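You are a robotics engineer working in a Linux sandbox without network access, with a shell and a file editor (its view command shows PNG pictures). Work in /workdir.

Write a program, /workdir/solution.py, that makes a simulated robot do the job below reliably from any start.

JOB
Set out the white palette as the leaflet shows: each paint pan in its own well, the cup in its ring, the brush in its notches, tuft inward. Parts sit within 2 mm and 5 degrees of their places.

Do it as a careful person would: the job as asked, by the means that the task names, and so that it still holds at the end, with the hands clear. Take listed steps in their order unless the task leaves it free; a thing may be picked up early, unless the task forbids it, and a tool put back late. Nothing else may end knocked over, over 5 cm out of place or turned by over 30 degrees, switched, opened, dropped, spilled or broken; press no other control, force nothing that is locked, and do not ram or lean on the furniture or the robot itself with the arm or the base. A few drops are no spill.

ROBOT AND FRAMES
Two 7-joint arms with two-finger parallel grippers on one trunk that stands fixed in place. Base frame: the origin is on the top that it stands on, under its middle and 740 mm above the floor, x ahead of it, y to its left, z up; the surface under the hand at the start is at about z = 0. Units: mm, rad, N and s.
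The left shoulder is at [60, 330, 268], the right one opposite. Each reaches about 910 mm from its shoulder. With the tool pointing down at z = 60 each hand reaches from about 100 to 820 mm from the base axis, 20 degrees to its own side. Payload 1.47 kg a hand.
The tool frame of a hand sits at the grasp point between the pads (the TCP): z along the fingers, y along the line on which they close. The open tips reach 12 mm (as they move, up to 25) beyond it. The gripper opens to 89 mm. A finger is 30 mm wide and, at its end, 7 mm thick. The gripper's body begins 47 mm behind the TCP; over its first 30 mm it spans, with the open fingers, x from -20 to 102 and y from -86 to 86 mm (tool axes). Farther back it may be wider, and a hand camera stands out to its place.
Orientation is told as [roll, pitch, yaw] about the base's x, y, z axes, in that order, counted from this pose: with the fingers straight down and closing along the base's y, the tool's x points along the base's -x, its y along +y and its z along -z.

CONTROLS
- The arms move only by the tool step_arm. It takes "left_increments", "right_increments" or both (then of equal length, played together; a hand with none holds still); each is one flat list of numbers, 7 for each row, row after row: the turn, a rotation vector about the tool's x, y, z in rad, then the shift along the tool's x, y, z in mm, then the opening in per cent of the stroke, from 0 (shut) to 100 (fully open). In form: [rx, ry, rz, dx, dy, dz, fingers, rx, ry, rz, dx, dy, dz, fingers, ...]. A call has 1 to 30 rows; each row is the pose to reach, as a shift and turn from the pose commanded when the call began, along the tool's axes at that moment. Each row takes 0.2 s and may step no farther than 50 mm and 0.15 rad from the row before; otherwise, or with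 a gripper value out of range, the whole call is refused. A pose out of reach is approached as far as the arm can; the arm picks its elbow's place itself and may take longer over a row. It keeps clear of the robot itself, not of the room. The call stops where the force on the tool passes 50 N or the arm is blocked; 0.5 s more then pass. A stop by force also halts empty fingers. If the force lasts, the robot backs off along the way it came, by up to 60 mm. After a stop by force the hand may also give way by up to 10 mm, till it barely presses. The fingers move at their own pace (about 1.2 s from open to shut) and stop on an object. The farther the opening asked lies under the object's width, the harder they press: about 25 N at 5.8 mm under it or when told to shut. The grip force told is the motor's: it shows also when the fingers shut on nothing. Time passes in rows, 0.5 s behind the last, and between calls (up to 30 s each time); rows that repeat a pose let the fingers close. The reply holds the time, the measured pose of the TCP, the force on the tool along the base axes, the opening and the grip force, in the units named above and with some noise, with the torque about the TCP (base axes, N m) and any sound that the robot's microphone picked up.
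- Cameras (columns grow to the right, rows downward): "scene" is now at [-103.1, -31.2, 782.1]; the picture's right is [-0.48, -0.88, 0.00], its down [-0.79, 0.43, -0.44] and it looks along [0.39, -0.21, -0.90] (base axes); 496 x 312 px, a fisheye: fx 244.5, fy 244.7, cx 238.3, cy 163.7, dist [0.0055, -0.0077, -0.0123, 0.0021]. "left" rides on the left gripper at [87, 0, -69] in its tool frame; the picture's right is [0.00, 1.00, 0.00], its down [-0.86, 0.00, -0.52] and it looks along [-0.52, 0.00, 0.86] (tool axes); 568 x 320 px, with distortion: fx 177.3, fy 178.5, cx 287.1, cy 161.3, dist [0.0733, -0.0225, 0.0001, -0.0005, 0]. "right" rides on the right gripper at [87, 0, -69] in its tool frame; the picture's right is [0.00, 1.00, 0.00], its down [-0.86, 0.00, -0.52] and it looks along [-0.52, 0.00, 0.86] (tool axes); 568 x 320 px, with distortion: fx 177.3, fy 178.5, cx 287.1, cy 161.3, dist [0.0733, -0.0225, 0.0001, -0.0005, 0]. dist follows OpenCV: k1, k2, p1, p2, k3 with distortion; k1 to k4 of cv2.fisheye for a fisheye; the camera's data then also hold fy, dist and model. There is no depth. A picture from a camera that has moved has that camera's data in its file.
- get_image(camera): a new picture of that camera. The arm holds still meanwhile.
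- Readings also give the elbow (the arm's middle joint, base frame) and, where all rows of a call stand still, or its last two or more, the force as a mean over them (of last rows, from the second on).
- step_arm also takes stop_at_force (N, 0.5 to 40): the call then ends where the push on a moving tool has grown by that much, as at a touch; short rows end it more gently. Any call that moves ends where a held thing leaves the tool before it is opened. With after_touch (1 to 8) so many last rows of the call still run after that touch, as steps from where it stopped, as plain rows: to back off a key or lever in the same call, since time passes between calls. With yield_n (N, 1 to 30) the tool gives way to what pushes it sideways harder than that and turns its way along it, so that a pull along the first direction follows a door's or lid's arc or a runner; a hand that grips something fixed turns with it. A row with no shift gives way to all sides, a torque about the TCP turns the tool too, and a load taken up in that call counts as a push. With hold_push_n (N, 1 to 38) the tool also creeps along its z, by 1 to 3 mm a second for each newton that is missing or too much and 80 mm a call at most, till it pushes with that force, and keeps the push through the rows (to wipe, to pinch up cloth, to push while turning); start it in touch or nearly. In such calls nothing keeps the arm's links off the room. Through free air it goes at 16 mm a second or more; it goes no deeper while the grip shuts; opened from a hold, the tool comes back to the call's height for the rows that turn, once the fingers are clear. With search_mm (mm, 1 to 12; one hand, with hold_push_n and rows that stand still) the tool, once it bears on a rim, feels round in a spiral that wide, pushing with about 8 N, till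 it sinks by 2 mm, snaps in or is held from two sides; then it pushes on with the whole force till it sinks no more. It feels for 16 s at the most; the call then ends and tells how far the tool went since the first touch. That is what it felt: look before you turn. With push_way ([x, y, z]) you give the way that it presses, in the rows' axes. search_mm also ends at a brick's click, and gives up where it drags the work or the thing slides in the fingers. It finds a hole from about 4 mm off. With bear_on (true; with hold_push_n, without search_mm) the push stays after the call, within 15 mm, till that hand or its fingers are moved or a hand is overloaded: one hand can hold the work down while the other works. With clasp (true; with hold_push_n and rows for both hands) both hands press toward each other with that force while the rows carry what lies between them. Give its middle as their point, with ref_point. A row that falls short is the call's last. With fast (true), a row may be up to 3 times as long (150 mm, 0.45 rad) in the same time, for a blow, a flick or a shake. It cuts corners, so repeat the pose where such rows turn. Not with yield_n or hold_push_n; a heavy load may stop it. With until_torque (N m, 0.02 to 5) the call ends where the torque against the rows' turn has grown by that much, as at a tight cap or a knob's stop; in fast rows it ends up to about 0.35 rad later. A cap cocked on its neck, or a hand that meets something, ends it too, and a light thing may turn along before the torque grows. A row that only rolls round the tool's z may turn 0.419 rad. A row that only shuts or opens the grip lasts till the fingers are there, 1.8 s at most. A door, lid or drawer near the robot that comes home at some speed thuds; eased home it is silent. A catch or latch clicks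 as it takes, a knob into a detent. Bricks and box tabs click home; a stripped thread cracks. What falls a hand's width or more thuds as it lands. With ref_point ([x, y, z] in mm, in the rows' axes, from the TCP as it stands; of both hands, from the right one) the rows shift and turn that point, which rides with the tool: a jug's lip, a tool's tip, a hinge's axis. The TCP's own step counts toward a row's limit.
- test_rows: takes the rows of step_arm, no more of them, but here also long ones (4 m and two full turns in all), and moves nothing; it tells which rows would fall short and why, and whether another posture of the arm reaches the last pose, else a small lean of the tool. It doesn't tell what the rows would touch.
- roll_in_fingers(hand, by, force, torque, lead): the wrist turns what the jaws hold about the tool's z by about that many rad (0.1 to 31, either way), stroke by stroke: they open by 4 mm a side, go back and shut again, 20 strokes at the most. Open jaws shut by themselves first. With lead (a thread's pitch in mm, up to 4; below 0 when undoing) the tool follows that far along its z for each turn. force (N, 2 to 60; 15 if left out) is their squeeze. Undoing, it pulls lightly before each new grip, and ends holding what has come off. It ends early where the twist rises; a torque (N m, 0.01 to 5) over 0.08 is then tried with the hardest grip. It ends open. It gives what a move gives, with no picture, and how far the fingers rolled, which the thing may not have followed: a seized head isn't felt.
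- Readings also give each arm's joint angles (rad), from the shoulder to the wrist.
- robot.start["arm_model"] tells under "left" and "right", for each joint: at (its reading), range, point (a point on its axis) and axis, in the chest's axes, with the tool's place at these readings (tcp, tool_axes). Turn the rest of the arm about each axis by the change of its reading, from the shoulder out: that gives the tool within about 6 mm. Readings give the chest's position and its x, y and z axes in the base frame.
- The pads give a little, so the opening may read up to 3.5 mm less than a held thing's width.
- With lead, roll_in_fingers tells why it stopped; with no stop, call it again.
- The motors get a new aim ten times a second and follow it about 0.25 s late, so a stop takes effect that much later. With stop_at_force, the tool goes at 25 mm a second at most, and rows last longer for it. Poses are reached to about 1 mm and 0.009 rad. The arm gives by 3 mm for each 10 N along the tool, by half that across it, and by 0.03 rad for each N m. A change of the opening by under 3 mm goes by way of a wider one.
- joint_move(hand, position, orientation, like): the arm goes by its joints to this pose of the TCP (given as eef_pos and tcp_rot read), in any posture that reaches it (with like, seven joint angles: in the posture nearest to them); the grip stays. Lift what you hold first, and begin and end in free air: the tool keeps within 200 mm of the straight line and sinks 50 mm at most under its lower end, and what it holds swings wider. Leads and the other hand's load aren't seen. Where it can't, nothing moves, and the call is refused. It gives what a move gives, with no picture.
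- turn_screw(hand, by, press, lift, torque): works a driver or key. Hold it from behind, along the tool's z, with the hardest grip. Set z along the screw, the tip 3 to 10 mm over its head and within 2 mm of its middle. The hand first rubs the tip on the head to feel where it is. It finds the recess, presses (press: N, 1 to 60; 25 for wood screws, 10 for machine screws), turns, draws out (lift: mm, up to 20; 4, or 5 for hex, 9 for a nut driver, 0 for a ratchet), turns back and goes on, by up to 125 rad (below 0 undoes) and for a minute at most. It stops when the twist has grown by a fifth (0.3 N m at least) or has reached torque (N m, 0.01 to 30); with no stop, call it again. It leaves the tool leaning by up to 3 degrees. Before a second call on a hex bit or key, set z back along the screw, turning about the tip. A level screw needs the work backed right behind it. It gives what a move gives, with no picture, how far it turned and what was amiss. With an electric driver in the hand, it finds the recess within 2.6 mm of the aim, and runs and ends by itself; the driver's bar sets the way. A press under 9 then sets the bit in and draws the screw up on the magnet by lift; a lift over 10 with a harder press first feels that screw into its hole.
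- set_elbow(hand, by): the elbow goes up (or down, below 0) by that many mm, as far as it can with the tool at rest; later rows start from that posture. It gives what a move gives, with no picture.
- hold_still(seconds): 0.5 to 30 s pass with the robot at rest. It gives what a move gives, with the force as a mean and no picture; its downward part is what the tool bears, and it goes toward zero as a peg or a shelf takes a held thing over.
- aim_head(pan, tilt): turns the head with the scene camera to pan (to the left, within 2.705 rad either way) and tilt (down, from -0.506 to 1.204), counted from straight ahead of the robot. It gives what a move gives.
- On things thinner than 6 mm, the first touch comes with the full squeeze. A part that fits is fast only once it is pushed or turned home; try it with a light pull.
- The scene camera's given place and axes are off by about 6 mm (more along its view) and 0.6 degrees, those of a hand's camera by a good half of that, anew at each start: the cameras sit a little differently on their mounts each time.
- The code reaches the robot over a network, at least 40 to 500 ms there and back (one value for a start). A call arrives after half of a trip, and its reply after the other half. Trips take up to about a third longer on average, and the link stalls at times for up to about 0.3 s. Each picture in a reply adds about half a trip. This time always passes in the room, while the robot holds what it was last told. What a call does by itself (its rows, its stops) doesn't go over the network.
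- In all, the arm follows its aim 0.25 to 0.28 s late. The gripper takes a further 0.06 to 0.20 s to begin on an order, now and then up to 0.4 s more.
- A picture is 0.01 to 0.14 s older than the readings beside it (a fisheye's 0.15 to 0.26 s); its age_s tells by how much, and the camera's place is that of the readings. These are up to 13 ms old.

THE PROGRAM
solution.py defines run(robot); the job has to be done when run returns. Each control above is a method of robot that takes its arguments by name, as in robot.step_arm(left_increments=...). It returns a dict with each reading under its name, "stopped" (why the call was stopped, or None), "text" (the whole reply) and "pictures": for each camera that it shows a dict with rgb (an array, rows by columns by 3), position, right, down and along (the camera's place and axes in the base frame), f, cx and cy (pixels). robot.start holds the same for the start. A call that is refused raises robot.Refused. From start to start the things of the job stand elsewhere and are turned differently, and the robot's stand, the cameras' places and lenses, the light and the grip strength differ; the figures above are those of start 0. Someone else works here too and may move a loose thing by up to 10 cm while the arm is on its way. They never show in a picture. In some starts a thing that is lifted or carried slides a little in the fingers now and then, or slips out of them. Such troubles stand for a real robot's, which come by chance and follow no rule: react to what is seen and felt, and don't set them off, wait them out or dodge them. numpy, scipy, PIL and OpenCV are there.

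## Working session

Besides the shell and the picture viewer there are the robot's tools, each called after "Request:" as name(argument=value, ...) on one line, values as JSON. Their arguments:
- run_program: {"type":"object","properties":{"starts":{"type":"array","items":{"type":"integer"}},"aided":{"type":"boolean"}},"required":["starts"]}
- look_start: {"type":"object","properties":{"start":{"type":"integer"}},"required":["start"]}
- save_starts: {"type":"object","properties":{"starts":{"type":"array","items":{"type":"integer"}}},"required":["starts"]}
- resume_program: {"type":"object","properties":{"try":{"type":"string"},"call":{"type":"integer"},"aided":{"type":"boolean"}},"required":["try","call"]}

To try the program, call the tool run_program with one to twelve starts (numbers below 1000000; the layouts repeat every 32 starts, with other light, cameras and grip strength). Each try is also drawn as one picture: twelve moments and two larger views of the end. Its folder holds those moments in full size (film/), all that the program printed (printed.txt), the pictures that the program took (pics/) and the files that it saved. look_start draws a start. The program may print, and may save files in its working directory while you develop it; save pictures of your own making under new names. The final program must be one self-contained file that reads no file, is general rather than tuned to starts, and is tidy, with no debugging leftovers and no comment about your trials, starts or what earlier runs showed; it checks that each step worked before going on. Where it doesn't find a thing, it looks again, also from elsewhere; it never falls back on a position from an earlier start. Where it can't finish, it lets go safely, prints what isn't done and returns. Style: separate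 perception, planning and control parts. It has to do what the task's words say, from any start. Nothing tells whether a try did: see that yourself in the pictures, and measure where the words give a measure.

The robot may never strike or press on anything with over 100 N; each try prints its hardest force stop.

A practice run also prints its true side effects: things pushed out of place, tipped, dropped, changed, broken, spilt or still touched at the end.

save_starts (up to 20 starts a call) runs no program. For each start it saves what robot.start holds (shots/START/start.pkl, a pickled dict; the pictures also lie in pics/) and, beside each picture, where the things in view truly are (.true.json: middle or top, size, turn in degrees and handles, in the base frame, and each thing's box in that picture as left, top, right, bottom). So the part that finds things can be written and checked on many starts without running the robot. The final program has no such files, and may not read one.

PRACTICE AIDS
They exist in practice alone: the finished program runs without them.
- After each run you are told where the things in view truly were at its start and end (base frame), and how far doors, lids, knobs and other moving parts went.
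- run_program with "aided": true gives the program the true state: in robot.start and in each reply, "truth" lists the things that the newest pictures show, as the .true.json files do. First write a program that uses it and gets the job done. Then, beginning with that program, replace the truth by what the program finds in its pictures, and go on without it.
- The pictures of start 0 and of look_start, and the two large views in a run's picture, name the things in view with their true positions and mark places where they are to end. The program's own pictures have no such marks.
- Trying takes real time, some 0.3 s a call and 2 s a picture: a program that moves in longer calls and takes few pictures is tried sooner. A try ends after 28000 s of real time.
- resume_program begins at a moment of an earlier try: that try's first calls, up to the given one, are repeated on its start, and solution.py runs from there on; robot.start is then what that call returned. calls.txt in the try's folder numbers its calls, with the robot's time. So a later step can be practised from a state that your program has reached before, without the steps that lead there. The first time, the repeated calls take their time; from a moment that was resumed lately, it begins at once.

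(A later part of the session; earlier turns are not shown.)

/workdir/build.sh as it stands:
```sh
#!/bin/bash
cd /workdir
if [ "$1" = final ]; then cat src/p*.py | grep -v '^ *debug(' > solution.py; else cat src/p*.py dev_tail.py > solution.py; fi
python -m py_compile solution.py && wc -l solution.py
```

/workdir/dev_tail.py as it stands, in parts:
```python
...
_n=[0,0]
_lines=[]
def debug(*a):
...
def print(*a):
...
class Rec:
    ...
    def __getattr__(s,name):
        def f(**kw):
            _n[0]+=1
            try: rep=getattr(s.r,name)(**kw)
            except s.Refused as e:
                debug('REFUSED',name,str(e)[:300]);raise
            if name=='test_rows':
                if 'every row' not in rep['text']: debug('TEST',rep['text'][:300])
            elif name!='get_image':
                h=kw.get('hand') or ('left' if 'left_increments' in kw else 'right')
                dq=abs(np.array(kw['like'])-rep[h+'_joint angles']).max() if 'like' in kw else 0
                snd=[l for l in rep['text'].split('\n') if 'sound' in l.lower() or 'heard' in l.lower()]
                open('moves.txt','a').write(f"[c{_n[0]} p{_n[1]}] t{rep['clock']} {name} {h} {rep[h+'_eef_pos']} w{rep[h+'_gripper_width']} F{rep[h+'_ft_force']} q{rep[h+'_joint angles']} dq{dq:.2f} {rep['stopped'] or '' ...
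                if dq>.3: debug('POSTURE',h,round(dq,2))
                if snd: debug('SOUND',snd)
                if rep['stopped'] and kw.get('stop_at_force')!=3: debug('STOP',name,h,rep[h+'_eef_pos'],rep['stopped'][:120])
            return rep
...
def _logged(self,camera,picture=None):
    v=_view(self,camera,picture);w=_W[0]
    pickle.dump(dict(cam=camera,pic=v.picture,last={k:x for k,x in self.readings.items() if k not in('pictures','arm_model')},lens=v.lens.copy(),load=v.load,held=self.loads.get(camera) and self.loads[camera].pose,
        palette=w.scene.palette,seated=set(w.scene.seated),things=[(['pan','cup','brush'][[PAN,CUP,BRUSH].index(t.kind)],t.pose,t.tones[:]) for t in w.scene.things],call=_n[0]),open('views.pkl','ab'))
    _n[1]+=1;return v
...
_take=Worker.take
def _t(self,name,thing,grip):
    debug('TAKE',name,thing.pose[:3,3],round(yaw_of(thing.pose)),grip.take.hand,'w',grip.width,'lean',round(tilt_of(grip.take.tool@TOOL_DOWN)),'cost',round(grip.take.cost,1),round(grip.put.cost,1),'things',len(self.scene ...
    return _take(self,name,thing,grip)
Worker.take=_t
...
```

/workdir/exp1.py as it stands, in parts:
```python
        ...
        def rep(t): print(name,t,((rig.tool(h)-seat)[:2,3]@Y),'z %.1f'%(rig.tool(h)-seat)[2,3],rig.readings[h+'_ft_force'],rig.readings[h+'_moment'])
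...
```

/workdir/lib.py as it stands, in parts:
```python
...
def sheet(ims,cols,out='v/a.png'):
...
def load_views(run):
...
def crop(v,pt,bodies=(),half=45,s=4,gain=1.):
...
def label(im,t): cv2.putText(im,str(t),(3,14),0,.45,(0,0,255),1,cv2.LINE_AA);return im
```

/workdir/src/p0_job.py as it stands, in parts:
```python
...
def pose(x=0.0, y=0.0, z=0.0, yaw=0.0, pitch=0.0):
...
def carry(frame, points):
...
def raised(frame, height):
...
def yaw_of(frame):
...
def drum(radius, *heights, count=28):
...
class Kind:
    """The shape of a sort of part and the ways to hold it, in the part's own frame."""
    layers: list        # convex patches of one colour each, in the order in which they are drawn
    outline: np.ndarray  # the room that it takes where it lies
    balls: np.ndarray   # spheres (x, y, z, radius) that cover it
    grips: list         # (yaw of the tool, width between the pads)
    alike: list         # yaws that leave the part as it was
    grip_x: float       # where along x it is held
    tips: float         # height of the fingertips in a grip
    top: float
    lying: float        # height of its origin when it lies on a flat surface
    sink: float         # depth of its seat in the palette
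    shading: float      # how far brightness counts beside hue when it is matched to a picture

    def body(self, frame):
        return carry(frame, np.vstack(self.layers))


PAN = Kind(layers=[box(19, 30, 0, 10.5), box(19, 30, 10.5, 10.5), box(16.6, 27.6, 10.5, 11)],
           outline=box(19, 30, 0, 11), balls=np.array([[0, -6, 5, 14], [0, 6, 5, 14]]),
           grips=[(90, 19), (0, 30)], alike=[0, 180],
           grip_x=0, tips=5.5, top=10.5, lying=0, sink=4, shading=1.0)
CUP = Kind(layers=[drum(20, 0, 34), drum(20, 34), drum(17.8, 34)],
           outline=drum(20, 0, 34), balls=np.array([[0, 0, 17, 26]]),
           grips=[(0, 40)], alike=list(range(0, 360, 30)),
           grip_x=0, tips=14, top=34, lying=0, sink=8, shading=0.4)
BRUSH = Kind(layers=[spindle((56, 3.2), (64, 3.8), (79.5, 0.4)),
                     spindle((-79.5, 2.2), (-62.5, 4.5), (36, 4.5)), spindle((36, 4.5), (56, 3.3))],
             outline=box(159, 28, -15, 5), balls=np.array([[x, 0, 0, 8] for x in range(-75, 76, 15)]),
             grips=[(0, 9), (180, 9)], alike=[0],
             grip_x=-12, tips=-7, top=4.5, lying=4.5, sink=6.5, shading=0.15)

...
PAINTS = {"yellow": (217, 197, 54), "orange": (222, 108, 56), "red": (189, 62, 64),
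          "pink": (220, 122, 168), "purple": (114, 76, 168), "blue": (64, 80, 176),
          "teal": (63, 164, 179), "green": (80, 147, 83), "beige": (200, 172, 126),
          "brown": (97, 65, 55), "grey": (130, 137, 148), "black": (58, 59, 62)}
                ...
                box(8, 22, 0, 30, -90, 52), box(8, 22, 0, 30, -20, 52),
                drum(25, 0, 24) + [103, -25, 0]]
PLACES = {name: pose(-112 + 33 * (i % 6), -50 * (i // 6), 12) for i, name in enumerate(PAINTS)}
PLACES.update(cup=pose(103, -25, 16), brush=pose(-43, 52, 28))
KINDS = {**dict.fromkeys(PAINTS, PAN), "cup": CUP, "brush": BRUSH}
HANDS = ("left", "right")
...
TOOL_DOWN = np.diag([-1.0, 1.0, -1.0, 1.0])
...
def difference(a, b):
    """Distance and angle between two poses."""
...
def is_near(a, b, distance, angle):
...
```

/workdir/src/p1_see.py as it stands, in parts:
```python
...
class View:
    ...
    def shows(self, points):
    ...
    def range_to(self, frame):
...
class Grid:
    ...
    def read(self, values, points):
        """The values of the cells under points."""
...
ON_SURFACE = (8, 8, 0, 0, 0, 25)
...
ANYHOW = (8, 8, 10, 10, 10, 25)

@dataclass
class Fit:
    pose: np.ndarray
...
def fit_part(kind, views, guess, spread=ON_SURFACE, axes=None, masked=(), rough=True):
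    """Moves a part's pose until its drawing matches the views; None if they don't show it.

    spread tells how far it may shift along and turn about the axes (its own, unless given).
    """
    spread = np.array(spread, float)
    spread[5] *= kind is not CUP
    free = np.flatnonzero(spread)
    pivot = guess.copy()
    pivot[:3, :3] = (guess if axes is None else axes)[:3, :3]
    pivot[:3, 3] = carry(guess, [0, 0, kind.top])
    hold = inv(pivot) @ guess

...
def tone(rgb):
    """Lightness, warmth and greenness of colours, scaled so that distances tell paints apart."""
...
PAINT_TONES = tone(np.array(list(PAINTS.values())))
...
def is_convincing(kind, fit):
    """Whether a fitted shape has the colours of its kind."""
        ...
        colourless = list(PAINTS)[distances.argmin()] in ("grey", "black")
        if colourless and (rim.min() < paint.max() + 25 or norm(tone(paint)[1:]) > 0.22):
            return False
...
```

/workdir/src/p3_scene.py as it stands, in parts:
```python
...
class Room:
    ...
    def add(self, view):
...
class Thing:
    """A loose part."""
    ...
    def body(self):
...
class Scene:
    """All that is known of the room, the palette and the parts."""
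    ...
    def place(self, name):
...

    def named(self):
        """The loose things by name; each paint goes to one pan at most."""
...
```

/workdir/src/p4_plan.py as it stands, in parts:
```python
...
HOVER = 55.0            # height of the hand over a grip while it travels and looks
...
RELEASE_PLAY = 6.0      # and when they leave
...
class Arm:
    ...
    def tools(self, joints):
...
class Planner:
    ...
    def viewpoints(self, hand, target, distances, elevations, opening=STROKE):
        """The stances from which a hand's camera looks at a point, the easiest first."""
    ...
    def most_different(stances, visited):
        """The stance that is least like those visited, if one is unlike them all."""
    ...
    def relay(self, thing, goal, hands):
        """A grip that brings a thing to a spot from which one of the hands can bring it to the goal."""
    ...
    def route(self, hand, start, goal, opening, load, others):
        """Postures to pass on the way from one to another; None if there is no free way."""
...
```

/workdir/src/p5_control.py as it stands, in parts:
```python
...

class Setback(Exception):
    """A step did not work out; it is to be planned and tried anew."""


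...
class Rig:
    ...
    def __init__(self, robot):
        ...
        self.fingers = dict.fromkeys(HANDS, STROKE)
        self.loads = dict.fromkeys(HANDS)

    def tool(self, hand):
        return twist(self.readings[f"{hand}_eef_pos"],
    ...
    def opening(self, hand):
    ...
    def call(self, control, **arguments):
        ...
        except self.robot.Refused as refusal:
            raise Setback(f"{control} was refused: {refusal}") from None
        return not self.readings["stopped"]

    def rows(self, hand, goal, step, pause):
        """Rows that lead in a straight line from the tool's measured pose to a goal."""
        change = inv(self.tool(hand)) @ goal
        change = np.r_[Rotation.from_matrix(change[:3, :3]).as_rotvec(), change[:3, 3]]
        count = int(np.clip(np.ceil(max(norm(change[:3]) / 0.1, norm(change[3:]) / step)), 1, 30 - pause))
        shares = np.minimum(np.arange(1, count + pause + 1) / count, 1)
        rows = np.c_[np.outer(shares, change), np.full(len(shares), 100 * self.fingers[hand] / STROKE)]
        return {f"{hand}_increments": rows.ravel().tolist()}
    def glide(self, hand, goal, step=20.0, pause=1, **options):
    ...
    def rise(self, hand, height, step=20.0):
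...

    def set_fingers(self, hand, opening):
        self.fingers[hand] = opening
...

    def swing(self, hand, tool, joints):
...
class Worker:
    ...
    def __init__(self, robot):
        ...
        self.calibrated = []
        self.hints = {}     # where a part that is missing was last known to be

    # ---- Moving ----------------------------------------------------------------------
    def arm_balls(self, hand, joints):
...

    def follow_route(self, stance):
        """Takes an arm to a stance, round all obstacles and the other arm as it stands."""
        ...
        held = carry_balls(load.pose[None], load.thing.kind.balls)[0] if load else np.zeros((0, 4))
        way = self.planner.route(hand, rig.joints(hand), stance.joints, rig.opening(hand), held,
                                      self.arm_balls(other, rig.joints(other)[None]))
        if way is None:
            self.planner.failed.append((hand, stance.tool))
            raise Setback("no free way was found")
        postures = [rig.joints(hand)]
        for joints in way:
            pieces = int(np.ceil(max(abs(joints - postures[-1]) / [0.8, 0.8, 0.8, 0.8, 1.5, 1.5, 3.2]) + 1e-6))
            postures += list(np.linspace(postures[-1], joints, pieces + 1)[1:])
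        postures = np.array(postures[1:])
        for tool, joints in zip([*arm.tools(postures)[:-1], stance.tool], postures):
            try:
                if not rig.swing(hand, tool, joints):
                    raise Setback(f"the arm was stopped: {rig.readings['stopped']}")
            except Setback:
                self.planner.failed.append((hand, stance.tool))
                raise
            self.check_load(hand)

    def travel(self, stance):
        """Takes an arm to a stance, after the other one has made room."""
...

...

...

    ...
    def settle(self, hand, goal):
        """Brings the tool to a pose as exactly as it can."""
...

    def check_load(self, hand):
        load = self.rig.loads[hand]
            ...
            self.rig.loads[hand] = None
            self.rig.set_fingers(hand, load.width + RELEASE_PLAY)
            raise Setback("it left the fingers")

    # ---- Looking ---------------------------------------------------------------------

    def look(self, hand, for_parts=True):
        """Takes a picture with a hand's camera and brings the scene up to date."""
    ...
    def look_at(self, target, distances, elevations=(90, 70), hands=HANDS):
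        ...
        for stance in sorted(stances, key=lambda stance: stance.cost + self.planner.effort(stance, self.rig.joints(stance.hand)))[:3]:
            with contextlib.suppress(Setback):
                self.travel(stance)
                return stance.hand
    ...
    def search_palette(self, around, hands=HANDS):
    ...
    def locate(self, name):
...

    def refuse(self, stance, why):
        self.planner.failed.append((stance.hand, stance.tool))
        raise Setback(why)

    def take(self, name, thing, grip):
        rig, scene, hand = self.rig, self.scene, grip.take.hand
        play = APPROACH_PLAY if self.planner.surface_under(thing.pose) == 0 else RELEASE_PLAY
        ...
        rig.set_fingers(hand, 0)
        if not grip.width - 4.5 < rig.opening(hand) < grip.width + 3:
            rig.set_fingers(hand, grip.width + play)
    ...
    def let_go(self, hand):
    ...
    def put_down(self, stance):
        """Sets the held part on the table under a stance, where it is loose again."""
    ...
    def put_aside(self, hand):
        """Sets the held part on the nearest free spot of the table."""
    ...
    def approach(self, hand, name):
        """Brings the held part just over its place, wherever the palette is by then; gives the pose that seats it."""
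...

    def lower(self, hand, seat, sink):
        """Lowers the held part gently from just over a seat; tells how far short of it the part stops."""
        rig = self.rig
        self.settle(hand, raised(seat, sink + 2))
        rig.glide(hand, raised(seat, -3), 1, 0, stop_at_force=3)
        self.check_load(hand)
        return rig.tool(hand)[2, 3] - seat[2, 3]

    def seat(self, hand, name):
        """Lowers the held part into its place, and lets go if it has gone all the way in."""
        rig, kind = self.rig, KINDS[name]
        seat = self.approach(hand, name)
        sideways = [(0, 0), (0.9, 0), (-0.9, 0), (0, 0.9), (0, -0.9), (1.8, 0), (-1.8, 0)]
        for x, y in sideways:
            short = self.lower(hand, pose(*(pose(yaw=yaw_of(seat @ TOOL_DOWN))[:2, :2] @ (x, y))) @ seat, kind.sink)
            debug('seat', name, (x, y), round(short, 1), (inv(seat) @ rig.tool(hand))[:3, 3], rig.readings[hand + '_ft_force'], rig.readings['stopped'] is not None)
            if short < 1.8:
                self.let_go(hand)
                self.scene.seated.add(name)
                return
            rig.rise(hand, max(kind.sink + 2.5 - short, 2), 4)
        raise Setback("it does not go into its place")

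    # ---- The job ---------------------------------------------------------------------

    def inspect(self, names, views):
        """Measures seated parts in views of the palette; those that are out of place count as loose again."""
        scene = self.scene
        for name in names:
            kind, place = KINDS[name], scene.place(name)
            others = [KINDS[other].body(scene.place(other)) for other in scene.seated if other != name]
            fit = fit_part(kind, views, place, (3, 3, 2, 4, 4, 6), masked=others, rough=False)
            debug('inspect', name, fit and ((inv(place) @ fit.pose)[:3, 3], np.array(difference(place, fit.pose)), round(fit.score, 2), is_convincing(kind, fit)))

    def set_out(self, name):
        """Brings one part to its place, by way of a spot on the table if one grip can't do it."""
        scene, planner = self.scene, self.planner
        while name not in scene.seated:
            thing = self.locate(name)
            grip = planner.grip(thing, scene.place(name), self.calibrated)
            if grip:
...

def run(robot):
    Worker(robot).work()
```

```bash
cd /workdir; cat > t6.py <<'E'
from lib import *
ims=[]
for run in sys.argv[1:]:
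    L=load_views(run);l=L[23];print(run,len(l['things']))
    sc=Scene();sc.things=[Thing({'pan':PAN,'cup':CUP,'brush':BRUSH}[k],p,0,t) for k,p,t in l['things']]
    nm={id(t):n for n,t in sc.named().items()}
    for t in sc.things:
        n=nm.get(id(t),'-');print('  ',n,t.pose[:3,3],len(t.tones),np.median(t.tones,0))
        if n in('-','grey'):
            vs=[x['v'] for x in L[3:23] if x['v'].tool is not None and x['v'].shows(t.body).all()]
            vs.sort(key=lambda v:v.range_to(t.pose))
            for v in vs[:2]: ims.append(label(crop(v,t.pose[:3,3],[t.body],30,3),f'{run[-7:]} {n} {len(t.tones)}'))
sheet(ims,8)
E
python t6.py 008_start0 008_start1 009_start3 009_start6
```

```text
008_start0 15
   teal [ 244.97 -388.52    0.  ] 2 [ 3.67 -0.82  0.68]
   blue [ 332.11 -419.15    0.  ] 2 [ 3.53 -0.79 -0.47]
   grey [470.96 292.19   0.  ] 1 [ 3.61 -0.09 -0.03]
   pink [274.14 253.98   0.  ] 6 [ 3.85  0.29 -0.87]
   orange [349.35 254.12   0.  ] 4 [ 3.59  1.26 -0.03]
   - [502.79 214.95   0.  ] 1 [3.97 0.03 0.  ]
   brush [ 395.85 -267.63   15.  ] 4 [3.68 0.47 0.26]
   black [ 321.3  -240.83    0.  ] 5 [ 3.2  -0.05 -0.01]
   brown [149.86 226.73   0.  ] 4 [ 3.3   0.42 -0.2 ]
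   cup [381.03 198.81   0.  ] 7 [ 3.46 -0.08 -0.01]
   red [127.71 -70.7    0.  ] 12 [ 3.43  1.02 -1.06]
   purple [  86.77 -130.21    0.  ] 8 [ 3.53 -0.39 -1.17]
   green [ 148.3  -148.66    0.  ] 10 [ 3.41 -0.02  1.23]
   yellow [400.42  49.36   0.  ] 11 [3.73 1.31 1.08]
   beige [395.98 124.64   0.  ] 11 [3.87 0.44 0.17]
008_start1 14
   cup [323.37 381.71   0.  ] 2 [ 3.51 -0.04  0.03]
   teal [ 368.39 -268.48    0.  ] 3 [ 3.65 -0.84  0.69]
   grey [362.5  245.68   0.  ] 5 [ 3.67 -0.11 -0.02]
   blue [ 120.96 -202.47    0.  ] 9 [ 3.48 -0.88 -0.5 ]
   orange [259.33 161.69   0.  ] 10 [ 3.6   1.19 -0.03]
   brush [ 347.79 -150.55   15.  ] 8 [3.69 0.48 0.25]
   purple [ 289.49 -127.36    0.  ] 11 [ 3.54 -0.35 -0.95]
   green [ 193.68 -111.56    0.  ] 12 [ 3.41 -0.02  1.08]
   black [ 435.23 -188.31    0.  ] 7 [ 3.11 -0.03 -0.01]
   red [ 248.45 -225.3     0.  ] 7 [ 3.53  0.89 -0.94]
   yellow [140.06 217.75   0.  ] 9 [3.78 0.99 0.81]
   pink [140.43 285.15   0.  ] 6 [ 3.81  0.27 -0.88]
   beige [257.18 364.83   0.  ] 4 [3.84 0.41 0.17]
   brown [240.59 275.14   0.  ] 5 [ 3.31  0.46 -0.18]
009_start3 14
   teal [ 232.91 -397.69    0.  ] 2 [ 3.65 -0.82  0.67]
   cup [188.6  228.71   0.  ] 3 [ 3.52 -0.08 -0.01]
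   brush [ 407.59 -256.26   15.  ] 4 [3.68 0.46 0.26]
   orange [315.8  323.17   0.  ] 4 [3.53 1.33 0.02]
   blue [ 192.22 -271.55    0.  ] 5 [ 3.57 -0.86 -0.52]
   green [173.3  -97.93   0.  ] 10 [ 3.41 -0.02  1.19]
   red [168.08  -3.1    0.  ] 11 [ 3.49  0.95 -1.  ]
   beige [312.59 257.33   0.  ] 8 [3.82 0.45 0.17]
   grey [307.13 184.69   0.  ] 12 [ 3.67 -0.1  -0.02]
   purple [ 297.94 -198.96    0.  ] 14 [ 3.55 -0.36 -1.03]
   brown [247.36 184.94   0.  ] 8 [ 3.3   0.48 -0.21]
   black [ 334.45 -289.65    0.  ] 5 [ 3.16 -0.04 -0.01]
   pink [425.74 226.76   0.  ] 9 [ 3.85  0.26 -0.9 ]
   yellow [526.13 235.44   0.  ] 2 [3.74 1.21 1.  ]
009_start6 16
   yellow [335.12 484.05   0.  ] 2 [3.79 1.06 0.89]
   brown [468.64 367.36   0.  ] 2 [ 3.35  0.49 -0.19]
   blue [ 356.94 -333.97    0.  ] 2 [ 3.52 -0.8  -0.47]
   purple [ 433.22 -273.08    0.  ] 2 [ 3.52 -0.33 -0.94]
   teal [ 213.37 -324.23    0.  ] 2 [ 3.68 -0.87  0.71]
   cup [226.54 451.36   0.  ] 3 [ 3.31 -0.1  -0.  ]
   - [465.86 162.23   0.  ] 1 [3.88 0.02 0.01]
   - [516.26 265.1    0.  ] 1 [3.91 0.02 0.01]
   brush [ 366.92 -176.79   15.  ] 4 [3.76 0.42 0.24]
   beige [287.8  395.97   0.  ] 5 [3.84 0.4  0.17]
   red [ 263.24 -161.32    0.  ] 7 [ 3.53  0.88 -0.92]
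   grey [263.48 338.49   0.  ] 7 [ 3.68 -0.11 -0.01]
   green [244.24 -84.33   0.  ] 8 [ 3.5  -0.02  1.05]
   black [ 187.83 -213.28    0.  ] 4 [ 3.33 -0.05 -0.01]
   orange [302.83 -74.96   0.  ] 12 [ 3.68  1.15 -0.03]
   pink [152.5   21.73   0.  ] 10 [ 3.92  0.22 -0.81]
```

View /workdir/v/a.png

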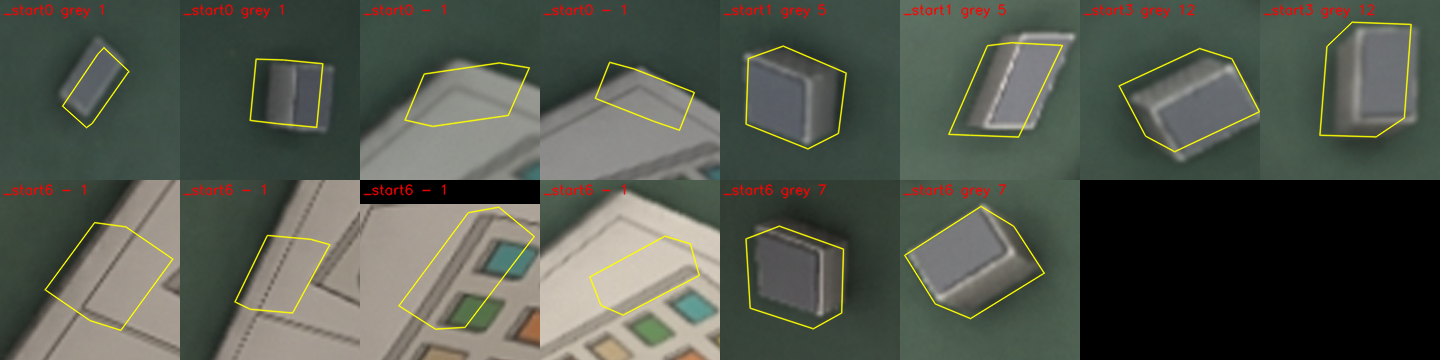

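```bash
cd /workdir; cp -r src src_bak1; python - <<'E'
import re
def sub(f,a,b,n=1):
    s=open(f).read();assert s.count(a)>=1,(f,a);open(f,'w').write(s.replace(a,b) if n==0 else s.replace(a,b,n))
p0,p1,p3,p4,p5=['src/'+x for x in('p0_job.py','p1_see.py','p3_scene.py','p4_plan.py','p5_control.py')]
sub(p0,'drum(25, 0, 24) + [103, -25, 0]','drum(25, 0, 21) + [103, -26, 0]')
sub(p0,'cup=pose(103, -25, 16)','cup=pose(103, -26, 16)')
sub(p0,'top=34, lying=0, sink=8','top=34, lying=0, sink=5')
sub(p1,'''        if colourless and (rim.min() < paint.max() + 25 or norm(tone(paint)[1:]) > 0.22):''',
'''        if colourless and (paint.max() > min(rim.min() - 25, 175) or norm(tone(paint)[1:]) > 0.22):''')

# ---- scene: judging seated parts
sub(p3,'''    def named(self):''','''    def fit_seated(self, name, views, spread):
        """Fits a part at its place; None if the views don't show it there."""
        kind = KINDS[name]
        others = [KINDS[other].body(self.place(other)) for other in self.seated - {name}]
        fit = fit_part(kind, views, self.place(name), spread, masked=others)
        debug('fit', name, len(views), fit and ((inv(self.place(name)) @ fit.pose)[:3, 3], np.array(difference(self.place(name), fit.pose)), round(fit.score, 2), is_convincing(kind, fit), fit.colours.round().tolist()))
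        return fit if is_convincing(kind, fit) else None

    def is_in_place(self, name, fit):
        if fit is None or not is_near(self.place(name), fit.pose, *KINDS[name].leeway):
            return False
        distances = dict(zip(PAINTS, norm(PAINT_TONES - tone(fit.colours[-1]), axis=1)))
        return name not in PAINTS or distances[name] < min(distances.values()) + 0.15

    def judge(self, name, views):
        """Measures a seated part in views from several sides; if it is out of place, it counts as loose again."""
        fit = self.fit_seated(name, views, ANYHOW)
        if not self.is_in_place(name, fit):
            self.seated.remove(name)
            if fit:
                self.things.append(Thing(KINDS[name], fit.pose, 0, [tone(fit.colours[-1])]))

    def named(self):''')
sub(p0,'''    shading: float ''','''    leeway: tuple       # distance and angle by which it may be seen off its place
    shading: float ''')
sub(p0,'sink=4, shading','sink=4, leeway=(2.0, 7), shading')
sub(p0,'sink=5, shading','sink=5, leeway=(2.5, 7), shading')
sub(p0,'sink=6.5, shading','sink=6.5, leeway=(1.5, 3), shading')
sub(p1,'''    spread[5] *= kind is not CUP
''','''    spread[3] *= kind is not BRUSH
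    spread[5] *= kind is not CUP
''')

# ---- control
sub(p5,'''@dataclass
class Load:''','''class Slip(Exception):
    """A part has left the fingers."""


@dataclass
class Load:''')
sub(p5,'''        self.loads = dict.fromkeys(HANDS)
''','''        self.loads = dict.fromkeys(HANDS)
        self.last_known = {}    # where each part was last seen or held
''')
sub(p5,'''            raise Setback(f"{control} was refused: {refusal}") from None
        return not self.readings["stopped"]
''','''            raise Setback(f"{control} was refused: {refusal}") from None
        for hand, load in self.loads.items():
            if load and not self.is_holding(hand, load.width):
                self.loads[hand], self.last_known[load.name] = None, self.tool(hand)
                raise Slip("it left the fingers")
        return not self.readings["stopped"]

    def is_holding(self, hand, width):
        return width - 4.5 < self.opening(hand) < width + 3 and "left the tool" not in str(self.readings["stopped"])
''')
sub(p5,'''    def set_fingers(self''','''    def press(self, hand):
        """Presses straight down and gives way sideways; gives the pose reached, and takes the push off again."""
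        tool = self.tool(hand)
        self.glide(hand, tool, pause=8, hold_push_n=PUSH, yield_n=1, push_way=(-tool[2, :3]).tolist())
        pressed = self.tool(hand)
        debug('press', self.readings[hand + '_ft_force'], self.readings['stopped'])
        self.rise(hand, PUSH * GIVE)
        return pressed

    def set_fingers(self''')
sub(p5,'''class Setback(Exception):''','''PUSH = 9.0      # N with which a part is pressed home
GIVE = 0.3      # mm by which the arm gives for each N
HOPS = [(0, 0), (1.6, 0), (-1.6, 0), (0, 1.4), (0, -1.4), (3.2, 0), (-3.2, 0)]


class Setback(Exception):''')
sub(p5,'''        self.hints = {}     # where a part that is missing was last known to be
''','')
s=open(p5).read()
a=s.index('        way = self.planner.route(');b=s.index('    def travel(')
s=s[:a]+'''        way = self.planner.route(hand, rig.joints(hand), stance.joints, rig.opening(hand), held,
                                 self.arm_balls(other, rig.joints(other)[None]))
        if way is None:
            self.refuse(stance, "no free way was found")
        postures = [rig.joints(hand)]
        for joints in way:
            pieces = int(np.ceil(max(abs(joints - postures[-1]) / [0.8, 0.8, 0.8, 0.8, 1.5, 1.5, 3.2]) + 1e-6))
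            postures += list(np.linspace(postures[-1], joints, pieces + 1)[1:])
        postures = np.array(postures[1:])
        try:
            for tool, joints in zip([*arm.tools(postures)[:-1], stance.tool], postures):
                if not rig.swing(hand, tool, joints):
                    raise Setback(f"the arm was stopped: {rig.readings['stopped']}")
        except Setback as setback:
            self.refuse(stance, str(setback))

'''+s[b:]
a=s.index('    def check_load(');b=s.index('    # ---- Looking')
s=s[:a]+s[b:]
s=s.replace('''    def refuse(self, stance, why):
        self.planner.failed.append((stance.hand, stance.tool))
        raise Setback(why)

''','')
s=s.replace('''    def follow_route(self''','''    def refuse(self, stance, why):
        """Gives up a stance, so that the next plan does without it."""
        self.planner.failed.append((stance.hand, stance.tool))
        raise Setback(why)

    def follow_route(self''')
s=s.replace('        self.check_load(hand)\n','')
s=s.replace('self.hints','self.rig.last_known')
s=s.replace('if not grip.width - 4.5 < rig.opening(hand) < grip.width + 3:','if not rig.is_holding(hand, grip.width):')
s=s.replace('''        rig.set_fingers(hand, load.width + RELEASE_PLAY)
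        rig.loads[hand] = None
''','''        rig.loads[hand], rig.last_known[load.name] = None, rig.tool(hand)
        rig.set_fingers(hand, load.width + RELEASE_PLAY)
''')
a=s.index('    def lower(');b=s.index('def run(robot)')
s=s[:a]+'''    def lower(self, hand, seat, sink):
        """Lowers the held part gently from just over a seat; tells whether it has gone all the way in."""
        rig = self.rig
        self.settle(hand, raised(seat, sink + 2))
        if rig.glide(hand, raised(seat, -3), 1, 0, stop_at_force=3):
            return False
        reached = rig.tool(hand)
        debug('lower', (reached - seat)[:3, 3] @ pose(yaw=yaw_of(seat @ TOOL_DOWN))[:3, :3])
        if reached[2, 3] - seat[2, 3] > 0.6:
            reached = rig.press(hand)
            debug('pressed', (reached - seat)[:3, 3] @ pose(yaw=yaw_of(seat @ TOOL_DOWN))[:3, :3], (rig.tool(hand) - seat)[2, 3].round(1), rig.readings[hand + '_ft_force'])
        return reached[2, 3] - seat[2, 3] < 1.3

    def seat(self, hand, name):
        """Lowers the held part into its place and lets go; if it won't go in, looks again and feels around."""
        rig, kind = self.rig, KINDS[name]
        for hops in (HOPS[:1], HOPS):
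            seat = self.approach(hand, name)
            for hop in hops:
                debug('seat', name, hop)
                shift = carry(pose(yaw=yaw_of(seat @ TOOL_DOWN)), [*hop, 0])
                if self.lower(hand, pose(*shift) @ seat, kind.sink):
                    self.let_go(hand)
                    self.scene.seated.add(name)
                    return
                rig.rise(hand, kind.sink + 5, 4)
            rig.rise(hand, seat[2, 3] + HOVER - rig.tool(hand)[2, 3], 15)
        raise Setback("it does not go into its place")

    # ---- The job ---------------------------------------------------------------------

    def inspect(self, names):
        """Looks at seated parts from several sides; those that are out of place count as loose again."""
        scene = self.scene
        middle = np.mean([PLACES[name][:3, 3] for name in names], axis=0)
        views, visited = [], []
        for _ in range(9):
            stances = [stance for hand in self.calibrated for stance in
                       self.planner.viewpoints(hand, carry(scene.palette, middle), (170, 230), (75, 60), self.rig.opening(hand))]
            stance = self.planner.most_different([stance for stance in stances if not visited or stance.hand == visited[0].hand], visited)
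            if stance is None or len(views) == 3:
                break
            visited.append(stance)
            before = scene.palette
            with contextlib.suppress(Setback):
                self.travel(stance)
                view = self.look(stance.hand, for_parts=False)
                if view.gave_palette:
                    views = (views if is_near(before, scene.palette, 2, 1) else []) + [view]
        if len(views) < 2:
            self.search_palette(scene.palette, self.calibrated)
            raise Setback("the palette could not be seen from two sides")
        for name in names:
            scene.judge(name, views)

    def set_out(self, name):
        """Brings one part to its place, by way of a spot on the table if one grip can't do it."""
        scene, planner = self.scene, self.planner
        for _ in range(3):
            if name in scene.seated:
                return
            thing = self.locate(name)
            grip = planner.grip(thing, scene.place(name), self.calibrated)
            if grip:
                self.take(name, thing, grip)
                self.seat(grip.take.hand, name)
                view = self.look(grip.take.hand)
                if not (view.gave_palette and scene.is_in_place(name, scene.fit_seated(name, [view], ON_SURFACE))):
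                    self.inspect([name])
            else:
                grip = planner.relay(thing, scene.place(name), self.calibrated)
                if not grip:
                    raise Setback("it cannot be reached")
                self.take(name, thing, grip)
                self.put_down(grip.put)
        if name not in scene.seated:
            raise Setback("it is still not in its place")

    def recover(self):
        """Brings the hands up from the table and empties them."""
        for hand in HANDS:
            height = self.rig.tool(hand)[2, 3]
            if height < HOVER + 15:
                self.rig.rise(hand, HOVER + 35 - height, 10)
            if self.rig.loads[hand]:
                self.put_aside(hand)

    def persist(self, what, step, tries):
        """Runs a step again after each setback; tells whether it worked in the end."""
        self.planner.failed.clear()
        for _ in range(tries):
            try:
                self.recover()
                step()
                return True
            except (Setback, Slip) as setback:
                print(f"{what}: {setback}")
        return False

    def work(self):
        scene = self.scene
        if self.persist("survey", self.survey, 3):
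            debug('survey', self.calibrated, self.scene.palette[:2, 3], yaw_of(self.scene.palette), {h: l * [1, 1, 1, 1e3, 1e3, 1e3, 100, 1, 1] for h, l in self.rig.lenses.items()}, len(self.scene.things), [n for n in PLACES if n not in self.scene.named()])
            for _ in range(2):
                for name in PLACES:
                    self.persist(name, functools.partial(self.set_out, name), 7)
                if scene.seated:
                    self.persist("inspection", lambda: self.inspect(sorted(scene.seated)), 3)
                if len(scene.seated) == len(PLACES):
                    break
        self.persist("parking", self.park, 3)
        missing = [name for name in PLACES if name not in scene.seated]
        print("Not in place: " + ", ".join(missing) if missing else "The palette is set out.")


'''+s[b:]
s=s.replace('''            with contextlib.suppress(Setback):
                    height''','            height')
open(p5,'w').write(s)
E
grep -n "check_load\|hints" src/*.py; grep -n "c8[5-8] " runs/009_start6/moves.txt | cut -c1-150
python - <<'E'
import pickle
d=pickle.load(open('/workdir/shots/0/start.pkl','rb'));print(d.keys())
import json,glob
print(open(glob.glob('/workdir/shots/0/pics/*left.true.json')[0]).read()[:900])
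E
```

```text
55:[c85 p32] t198.5 step_arm left [332.4, 485.5, 86.1] w19.2 F[0.6, 0.4, -0.6] q[-0.565, -0.267, 0.051, 2.78, 0.023, 0.627, 2.016] dq0.00  
56:[c86 p32] t203.4 joint_move left [364.0, 255.8, 107.0] w0.0 F[0.0, -0.3, -0.1] q[0.197, -0.333, 0.047, 2.759, 0.019, 0.714, -0.058] dq0.02 stopped 
57:[c87 p32] t205.4 step_arm left [364.1, 255.9, 107.0] w24.7 F[0.0, 1.1, 0.4] q[0.195, -0.333, 0.047, 2.759, 0.019, 0.714, -0.058] dq0.00  
58:[c88 p32] t207.0 joint_move left [399.5, 235.8, 226.0] w24.7 F[-0.8, 0.4, -0.2] q[0.262, -0.546, -0.016, 2.602, 0.052, 0.899, -0.304] dq0.02  
dict_keys(['stopped', 'text', 'clock', 'left_eef_pos', 'left_tcp_rot', 'left_ft_force', 'left_moment', 'left_gripper_width', 'left_grip_force', 'left_joint angles', 'left_elbow', 'right_eef_pos', 'right_tcp_rot', 'right_ft_force', 'right_moment', 'right_gripper_width', 'right_grip_force', 'right_joint angles', 'right_elbow', 'chest position', 'chest axes', 'head pan, tilt', 'pictures', 'arm_model'])
{"time_s": 0.0, "things": [{"name": "watercolour palette", "centre": [271.0, -3.0, 15.0], "size": [270.0, 150.0, 30.0], "yaw": -91.0, "tilt": 0, "foot_top_z": [0.0, 30.0]}, {"name": "yellow paint pan", "centre": [401.0, 50.0, 6.0], "size": [19.0, 30.0, 11.0], "yaw": -28.0, "tilt": 0, "foot_top_z": [0.0, 11.0], "box": [257, -2, 283, 29]}, {"name": "orange paint pan", "centre": [350.0, 256.0, 6.0], "size": [19.0, 30.0, 11.0], "yaw": -49.0, "tilt": 0, "foot_top_z": [0.0, 11.0], "box": [427, -38, 452, -22]}, {"name": "red paint pan", "centre": [127.0, -70.0, 6.0], "size": [19.0, 30.0, 11.0], "yaw": 164.0, "tilt": 0, "foot_top_z": [0.0, 11.0]}, {"name": "pink paint pan", "centre": [275.0, 256.0, 6.0], "size": [19.0, 30.0, 11.0], "yaw": 58.0, "tilt": 0, "foot_top_z": [0.0, 11.0]}, {"name": "purple paint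 pan", "centre": [86.0, -130.0, 6.0], "size": [19.0, 30.0, 11.0], "yaw": 52.0, "tilt": 0, "f
```

```bash
cd /workdir; python - <<'E'
s=open('dev_tail.py').read()
s=s.replace("            if name=='test_rows':","            if name=='get_image': _T[0]=rep.get('truth')\n            if name=='test_rows':")
s=s.replace("_lines=[]","_T=[None]")
s=s.replace("call=_n[0]),","call=_n[0],truth=_T[0]),")
s=s.replace("    return _take(self,name,thing,grip)","    return _take(self,name,thing,grip)")
open('dev_tail.py','w').write(s)
E
./build.sh
```

```text
1758 solution.py
```

Request:
run_program(starts=[0,6], aided=true)

```text
start 0: the program ran to its end; ended at 1765 s after 957 calls; force stops 0; side effects: none; picture: runs/010_start0/film.png
truly, at the start (base frame, mm): watercolour palette middle [271.0, -3.0, 15.0], turned -91.0 degrees; yellow paint pan middle [401.0, 50.0, 6.0], turned -28.0 degrees; orange paint pan middle [350.0, 256.0, 6.0], turned -49.0 degrees; red paint pan middle [127.0, -70.0, 6.0], turned 164.0 degrees; pink paint pan middle [275.0, 256.0, 6.0], turned 58.0 degrees; purple paint pan middle [86.0, -130.0, 6.0], turned 52.0 degrees; blue paint pan middle [333.0, -418.0, 6.0], turned -3.0 degrees; green paint pan middle [147.0, -149.0, 6.0], turned -63.0 degrees; beige paint pan middle [397.0, 125.0, 6.0], turned 175.0 degrees; brown paint pan middle [152.0, 232.0, 6.0], turned 166.0 degrees; grey paint pan middle [472.0, 295.0, 6.0], turned -125.0 degrees; black paint pan middle [320.0, -243.0, 6.0], turned -81.0 degrees; small water cup middle [383.0, 198.0, 17.0], turned -172.0 degrees; watercolour brush middle [394.0, -268.0, 15.0], turned 13.0 degrees; palette leaflet middle [577.0, 7.0, 133.0], turned -91.0 degrees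; easel mast middle [360.0, -480.0, 6.0], turned 0.0 degrees
truly, at the end (base frame, mm): watercolour palette middle [274.0, -2.0, 15.0], turned -92.0 degrees; yellow paint pan middle [278.0, 109.0, 18.0], turned 88.0 degrees; orange paint pan middle [277.0, 77.0, 18.0], turned 88.0 degrees; red paint pan middle [276.0, 44.0, 18.0], turned -92.0 degrees; pink paint pan middle [275.0, 11.0, 18.0], turned -92.0 degrees; purple paint pan middle [273.0, -23.0, 18.0], turned 88.0 degrees; blue paint pan middle [272.0, -56.0, 18.0], turned 87.0 degrees; teal paint pan middle [228.0, 112.0, 18.0], turned 88.0 degrees; green paint pan middle [227.0, 79.0, 18.0], turned 88.0 degrees; beige paint pan middle [226.0, 45.0, 18.0], turned 88.0 degrees; brown paint pan middle [225.0, 12.0, 18.0], turned -92.0 degrees; grey paint pan middle [223.0, -21.0, 18.0], turned 88.0 degrees; black paint pan middle [222.0, -54.0, 18.0], turned -92.0 degrees; small water cup middle [243.0, -104.0, 33.0], turned 155.0 degrees; watercolour brush middle [301.0, 220.0, 5.0], turned -91.0 degrees; brush rest middle [396.0, -283.0, 9.0], turned -77.0 degrees
[c405 p79] brush: the palette could not be made out
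[c416 p81] brush: it is not where it was
[c424 p82] brush: the fingers did not close on it
[c433 p83] brush: the fingers did not close on it
[c442 p84] brush: the fingers did not close on it
[c451 p85] brush: the fingers did not close on it
[c460 p86] brush: the fingers did not close on it
[c493 p94] pink: the fingers met something
[c543 p107] pink: the fingers met something
[c550 p108] pink: the fingers met something
[c560 p109] pink: the fingers met something
[c567 p110] pink: the fingers met something
[c577 p111] pink: the fingers met something
[c589 p112] pink: it left the fingers
[c597 p113] beige: the fingers did not close on it
[c606 p114] beige: the fingers did not close on it
[c615 p115] beige: the fingers did not close on it
[c624 p116] beige: the fingers did not close on it
[c633 p117] beige: the fingers did not close on it
[c640 p118] beige: the fingers met something
[c652 p119] beige: the fingers did not close on it
[c676 p122] grey: it cannot be reached
[c676 p122] grey: it cannot be reached
[c676 p122] grey: it cannot be reached
[c676 p122] grey: it cannot be reached
[c676 p122] grey: it cannot be reached
[c676 p122] grey: it cannot be reached
[c676 p122] grey: it cannot be reached
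[c764 p148] cup: the palette could not be made out
[c800 p160] cup: the palette could not be made out
[c835 p172] cup: the palette could not be made out
[c838 p173] cup: the spot for it is taken
[c841 p174] cup: the spot for it is taken
[c881 p179] brush: the fingers did not close on it
[c890 p180] brush: the fingers did not close on it
[c899 p181] brush: the fingers did not close on it
[c908 p182] brush: the fingers did not close on it
[c917 p183] brush: the fingers did not close on it
[c926 p184] brush: the fingers did not close on it
[c935 p185] brush: the fingers did not close on it
[c957 p192] Not in place: pink, purple, teal, beige, grey, black, cup, brush
[c957 p192] palette [273.2  -2.7] -92.5 cpu 240 clock 1764.5

start 6: the program ran to its end; ended at 1765 s after 1009 calls; force stops 0; side effects: none; picture: runs/010_start6/film.png
truly, at the start (base frame, mm): watercolour palette middle [276.0, 105.0, 15.0], turned 91.0 degrees; yellow paint pan middle [333.0, 485.0, 6.0], turned 57.0 degrees; orange paint pan middle [304.0, -76.0, 6.0], turned 116.0 degrees; red paint pan middle [263.0, -162.0, 6.0], turned 84.0 degrees; pink paint pan middle [153.0, 21.0, 6.0], turned 139.0 degrees; purple paint pan middle [433.0, -274.0, 6.0], turned -177.0 degrees; blue paint pan middle [357.0, -335.0, 6.0], turned -31.0 degrees; teal paint pan middle [213.0, -325.0, 6.0], turned -40.0 degrees; green paint pan middle [245.0, -85.0, 6.0], turned -77.0 degrees; beige paint pan middle [288.0, 396.0, 6.0], turned -3.0 degrees; brown paint pan middle [467.0, 369.0, 6.0], turned 95.0 degrees; grey paint pan middle [264.0, 339.0, 6.0], turned -118.0 degrees; black paint pan middle [188.0, -214.0, 6.0], turned -110.0 degrees; small water cup middle [222.0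, 453.0, 17.0], turned 99.0 degrees; watercolour brush middle [366.0, -175.0, 15.0], turned 14.0 degrees; palette leaflet middle [546.0, 71.0, 133.0], turned -95.0 degrees
truly, at the end (base frame, mm): watercolour palette middle [277.0, 105.0, 15.0], turned 91.0 degrees; yellow paint pan middle [279.0, -7.0, 18.0], turned 91.0 degrees; orange paint pan middle [279.0, 26.0, 18.0], turned -89.0 degrees; red paint pan middle [278.0, 59.0, 18.0], turned -89.0 degrees; pink paint pan middle [277.0, 92.0, 18.0], turned 91.0 degrees; purple paint pan middle [276.0, 125.0, 18.0], turned -89.0 degrees; blue paint pan middle [275.0, 158.0, 18.0], turned 91.0 degrees; teal paint pan middle [329.0, -6.0, 18.0], turned -89.0 degrees; green paint pan middle [329.0, 28.0, 18.0], turned 91.0 degrees; beige paint pan middle [327.0, 61.0, 18.0], turned 91.0 degrees; brown paint pan middle [327.0, 93.0, 18.0], turned 91.0 degrees; grey paint pan middle [326.0, 126.0, 18.0], turned -89.0 degrees; black paint pan middle [325.0, 160.0, 18.0], turned -89.0 degrees; small water cup middle [301.0, 208.0, 33.0], turned -20.0 degrees; watercolour brush middle [261.0, -144.0, 4.0], turned -90.0 degrees; easel mast middle [360.0, -380.0, 6.0], turned 0.0 degrees
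[c85 p27] orange: it left the fingers
[c173 p41] blue: the fingers did not close on it
[c177 p42] blue: it is no longer there
[c420 p75] cup: the way down to its place is not free
[c464 p83] cup: it is no longer there
[c479 p86] cup: the way down to its place is not free
[c504 p89] cup: the hand met something
[c522 p91] cup: it left the fingers
[c654 p112] cup: it is no longer there
[c663 p116] cup: it is no longer there
[c698 p127] brush: the palette could not be made out
[c708 p129] brush: it is not where it was
[c716 p130] brush: the fingers did not close on it
[c725 p131] brush: the fingers did not close on it
[c734 p132] brush: the fingers did not close on it
[c743 p133] brush: the fingers did not close on it
[c752 p134] brush: the fingers did not close on it
[c766 p138] pink: it is no longer there
[c776 p140] pink: the fingers did not close on it
[c785 p141] pink: the fingers did not close on it
[c794 p142] pink: the fingers did not close on it
[c803 p143] pink: the fingers did not close on it
[c812 p144] pink: the fingers did not close on it
[c821 p145] pink: the fingers did not close on it
[c835 p147] teal: the fingers did not close on it
[c844 p148] teal: the fingers did not close on it
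[c853 p149] teal: the fingers did not close on it
[c862 p150] teal: the fingers did not close on it
[c871 p151] teal: the fingers did not close on it
[c880 p152] teal: the fingers did not close on it
[c889 p153] teal: the fingers did not close on it
[c890 p153] grey: it cannot be reached
[c890 p153] grey: it cannot be reached
[c890 p153] grey: it cannot be reached
[c890 p153] grey: it cannot be reached
[c890 p153] grey: it cannot be reached
[c890 p153] grey: it cannot be reached
[c890 p153] grey: it cannot be reached
[c897 p154] cup: it is no longer there
[c902 p156] cup: it is no longer there
[c907 p158] cup: it is no longer there
[c912 p160] cup: it is no longer there
[c917 p162] cup: it is no longer there
[c922 p164] cup: it is no longer there
[c927 p166] cup: it is no longer there
[c941 p168] brush: the fingers did not close on it
[c950 p169] brush: the fingers did not close on it
[c959 p170] brush: the fingers did not close on it
[c968 p171] brush: the fingers did not close on it
[c977 p172] brush: the fingers did not close on it
[c986 p173] brush: the fingers did not close on it
[c995 p174] brush: the fingers did not close on it
[c1009 p177] Not in place: orange, pink, teal, beige, grey, cup, brush
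[c1009 p177] palette [276.6 105.6] 91.4 cpu 263 clock 1765.1
```

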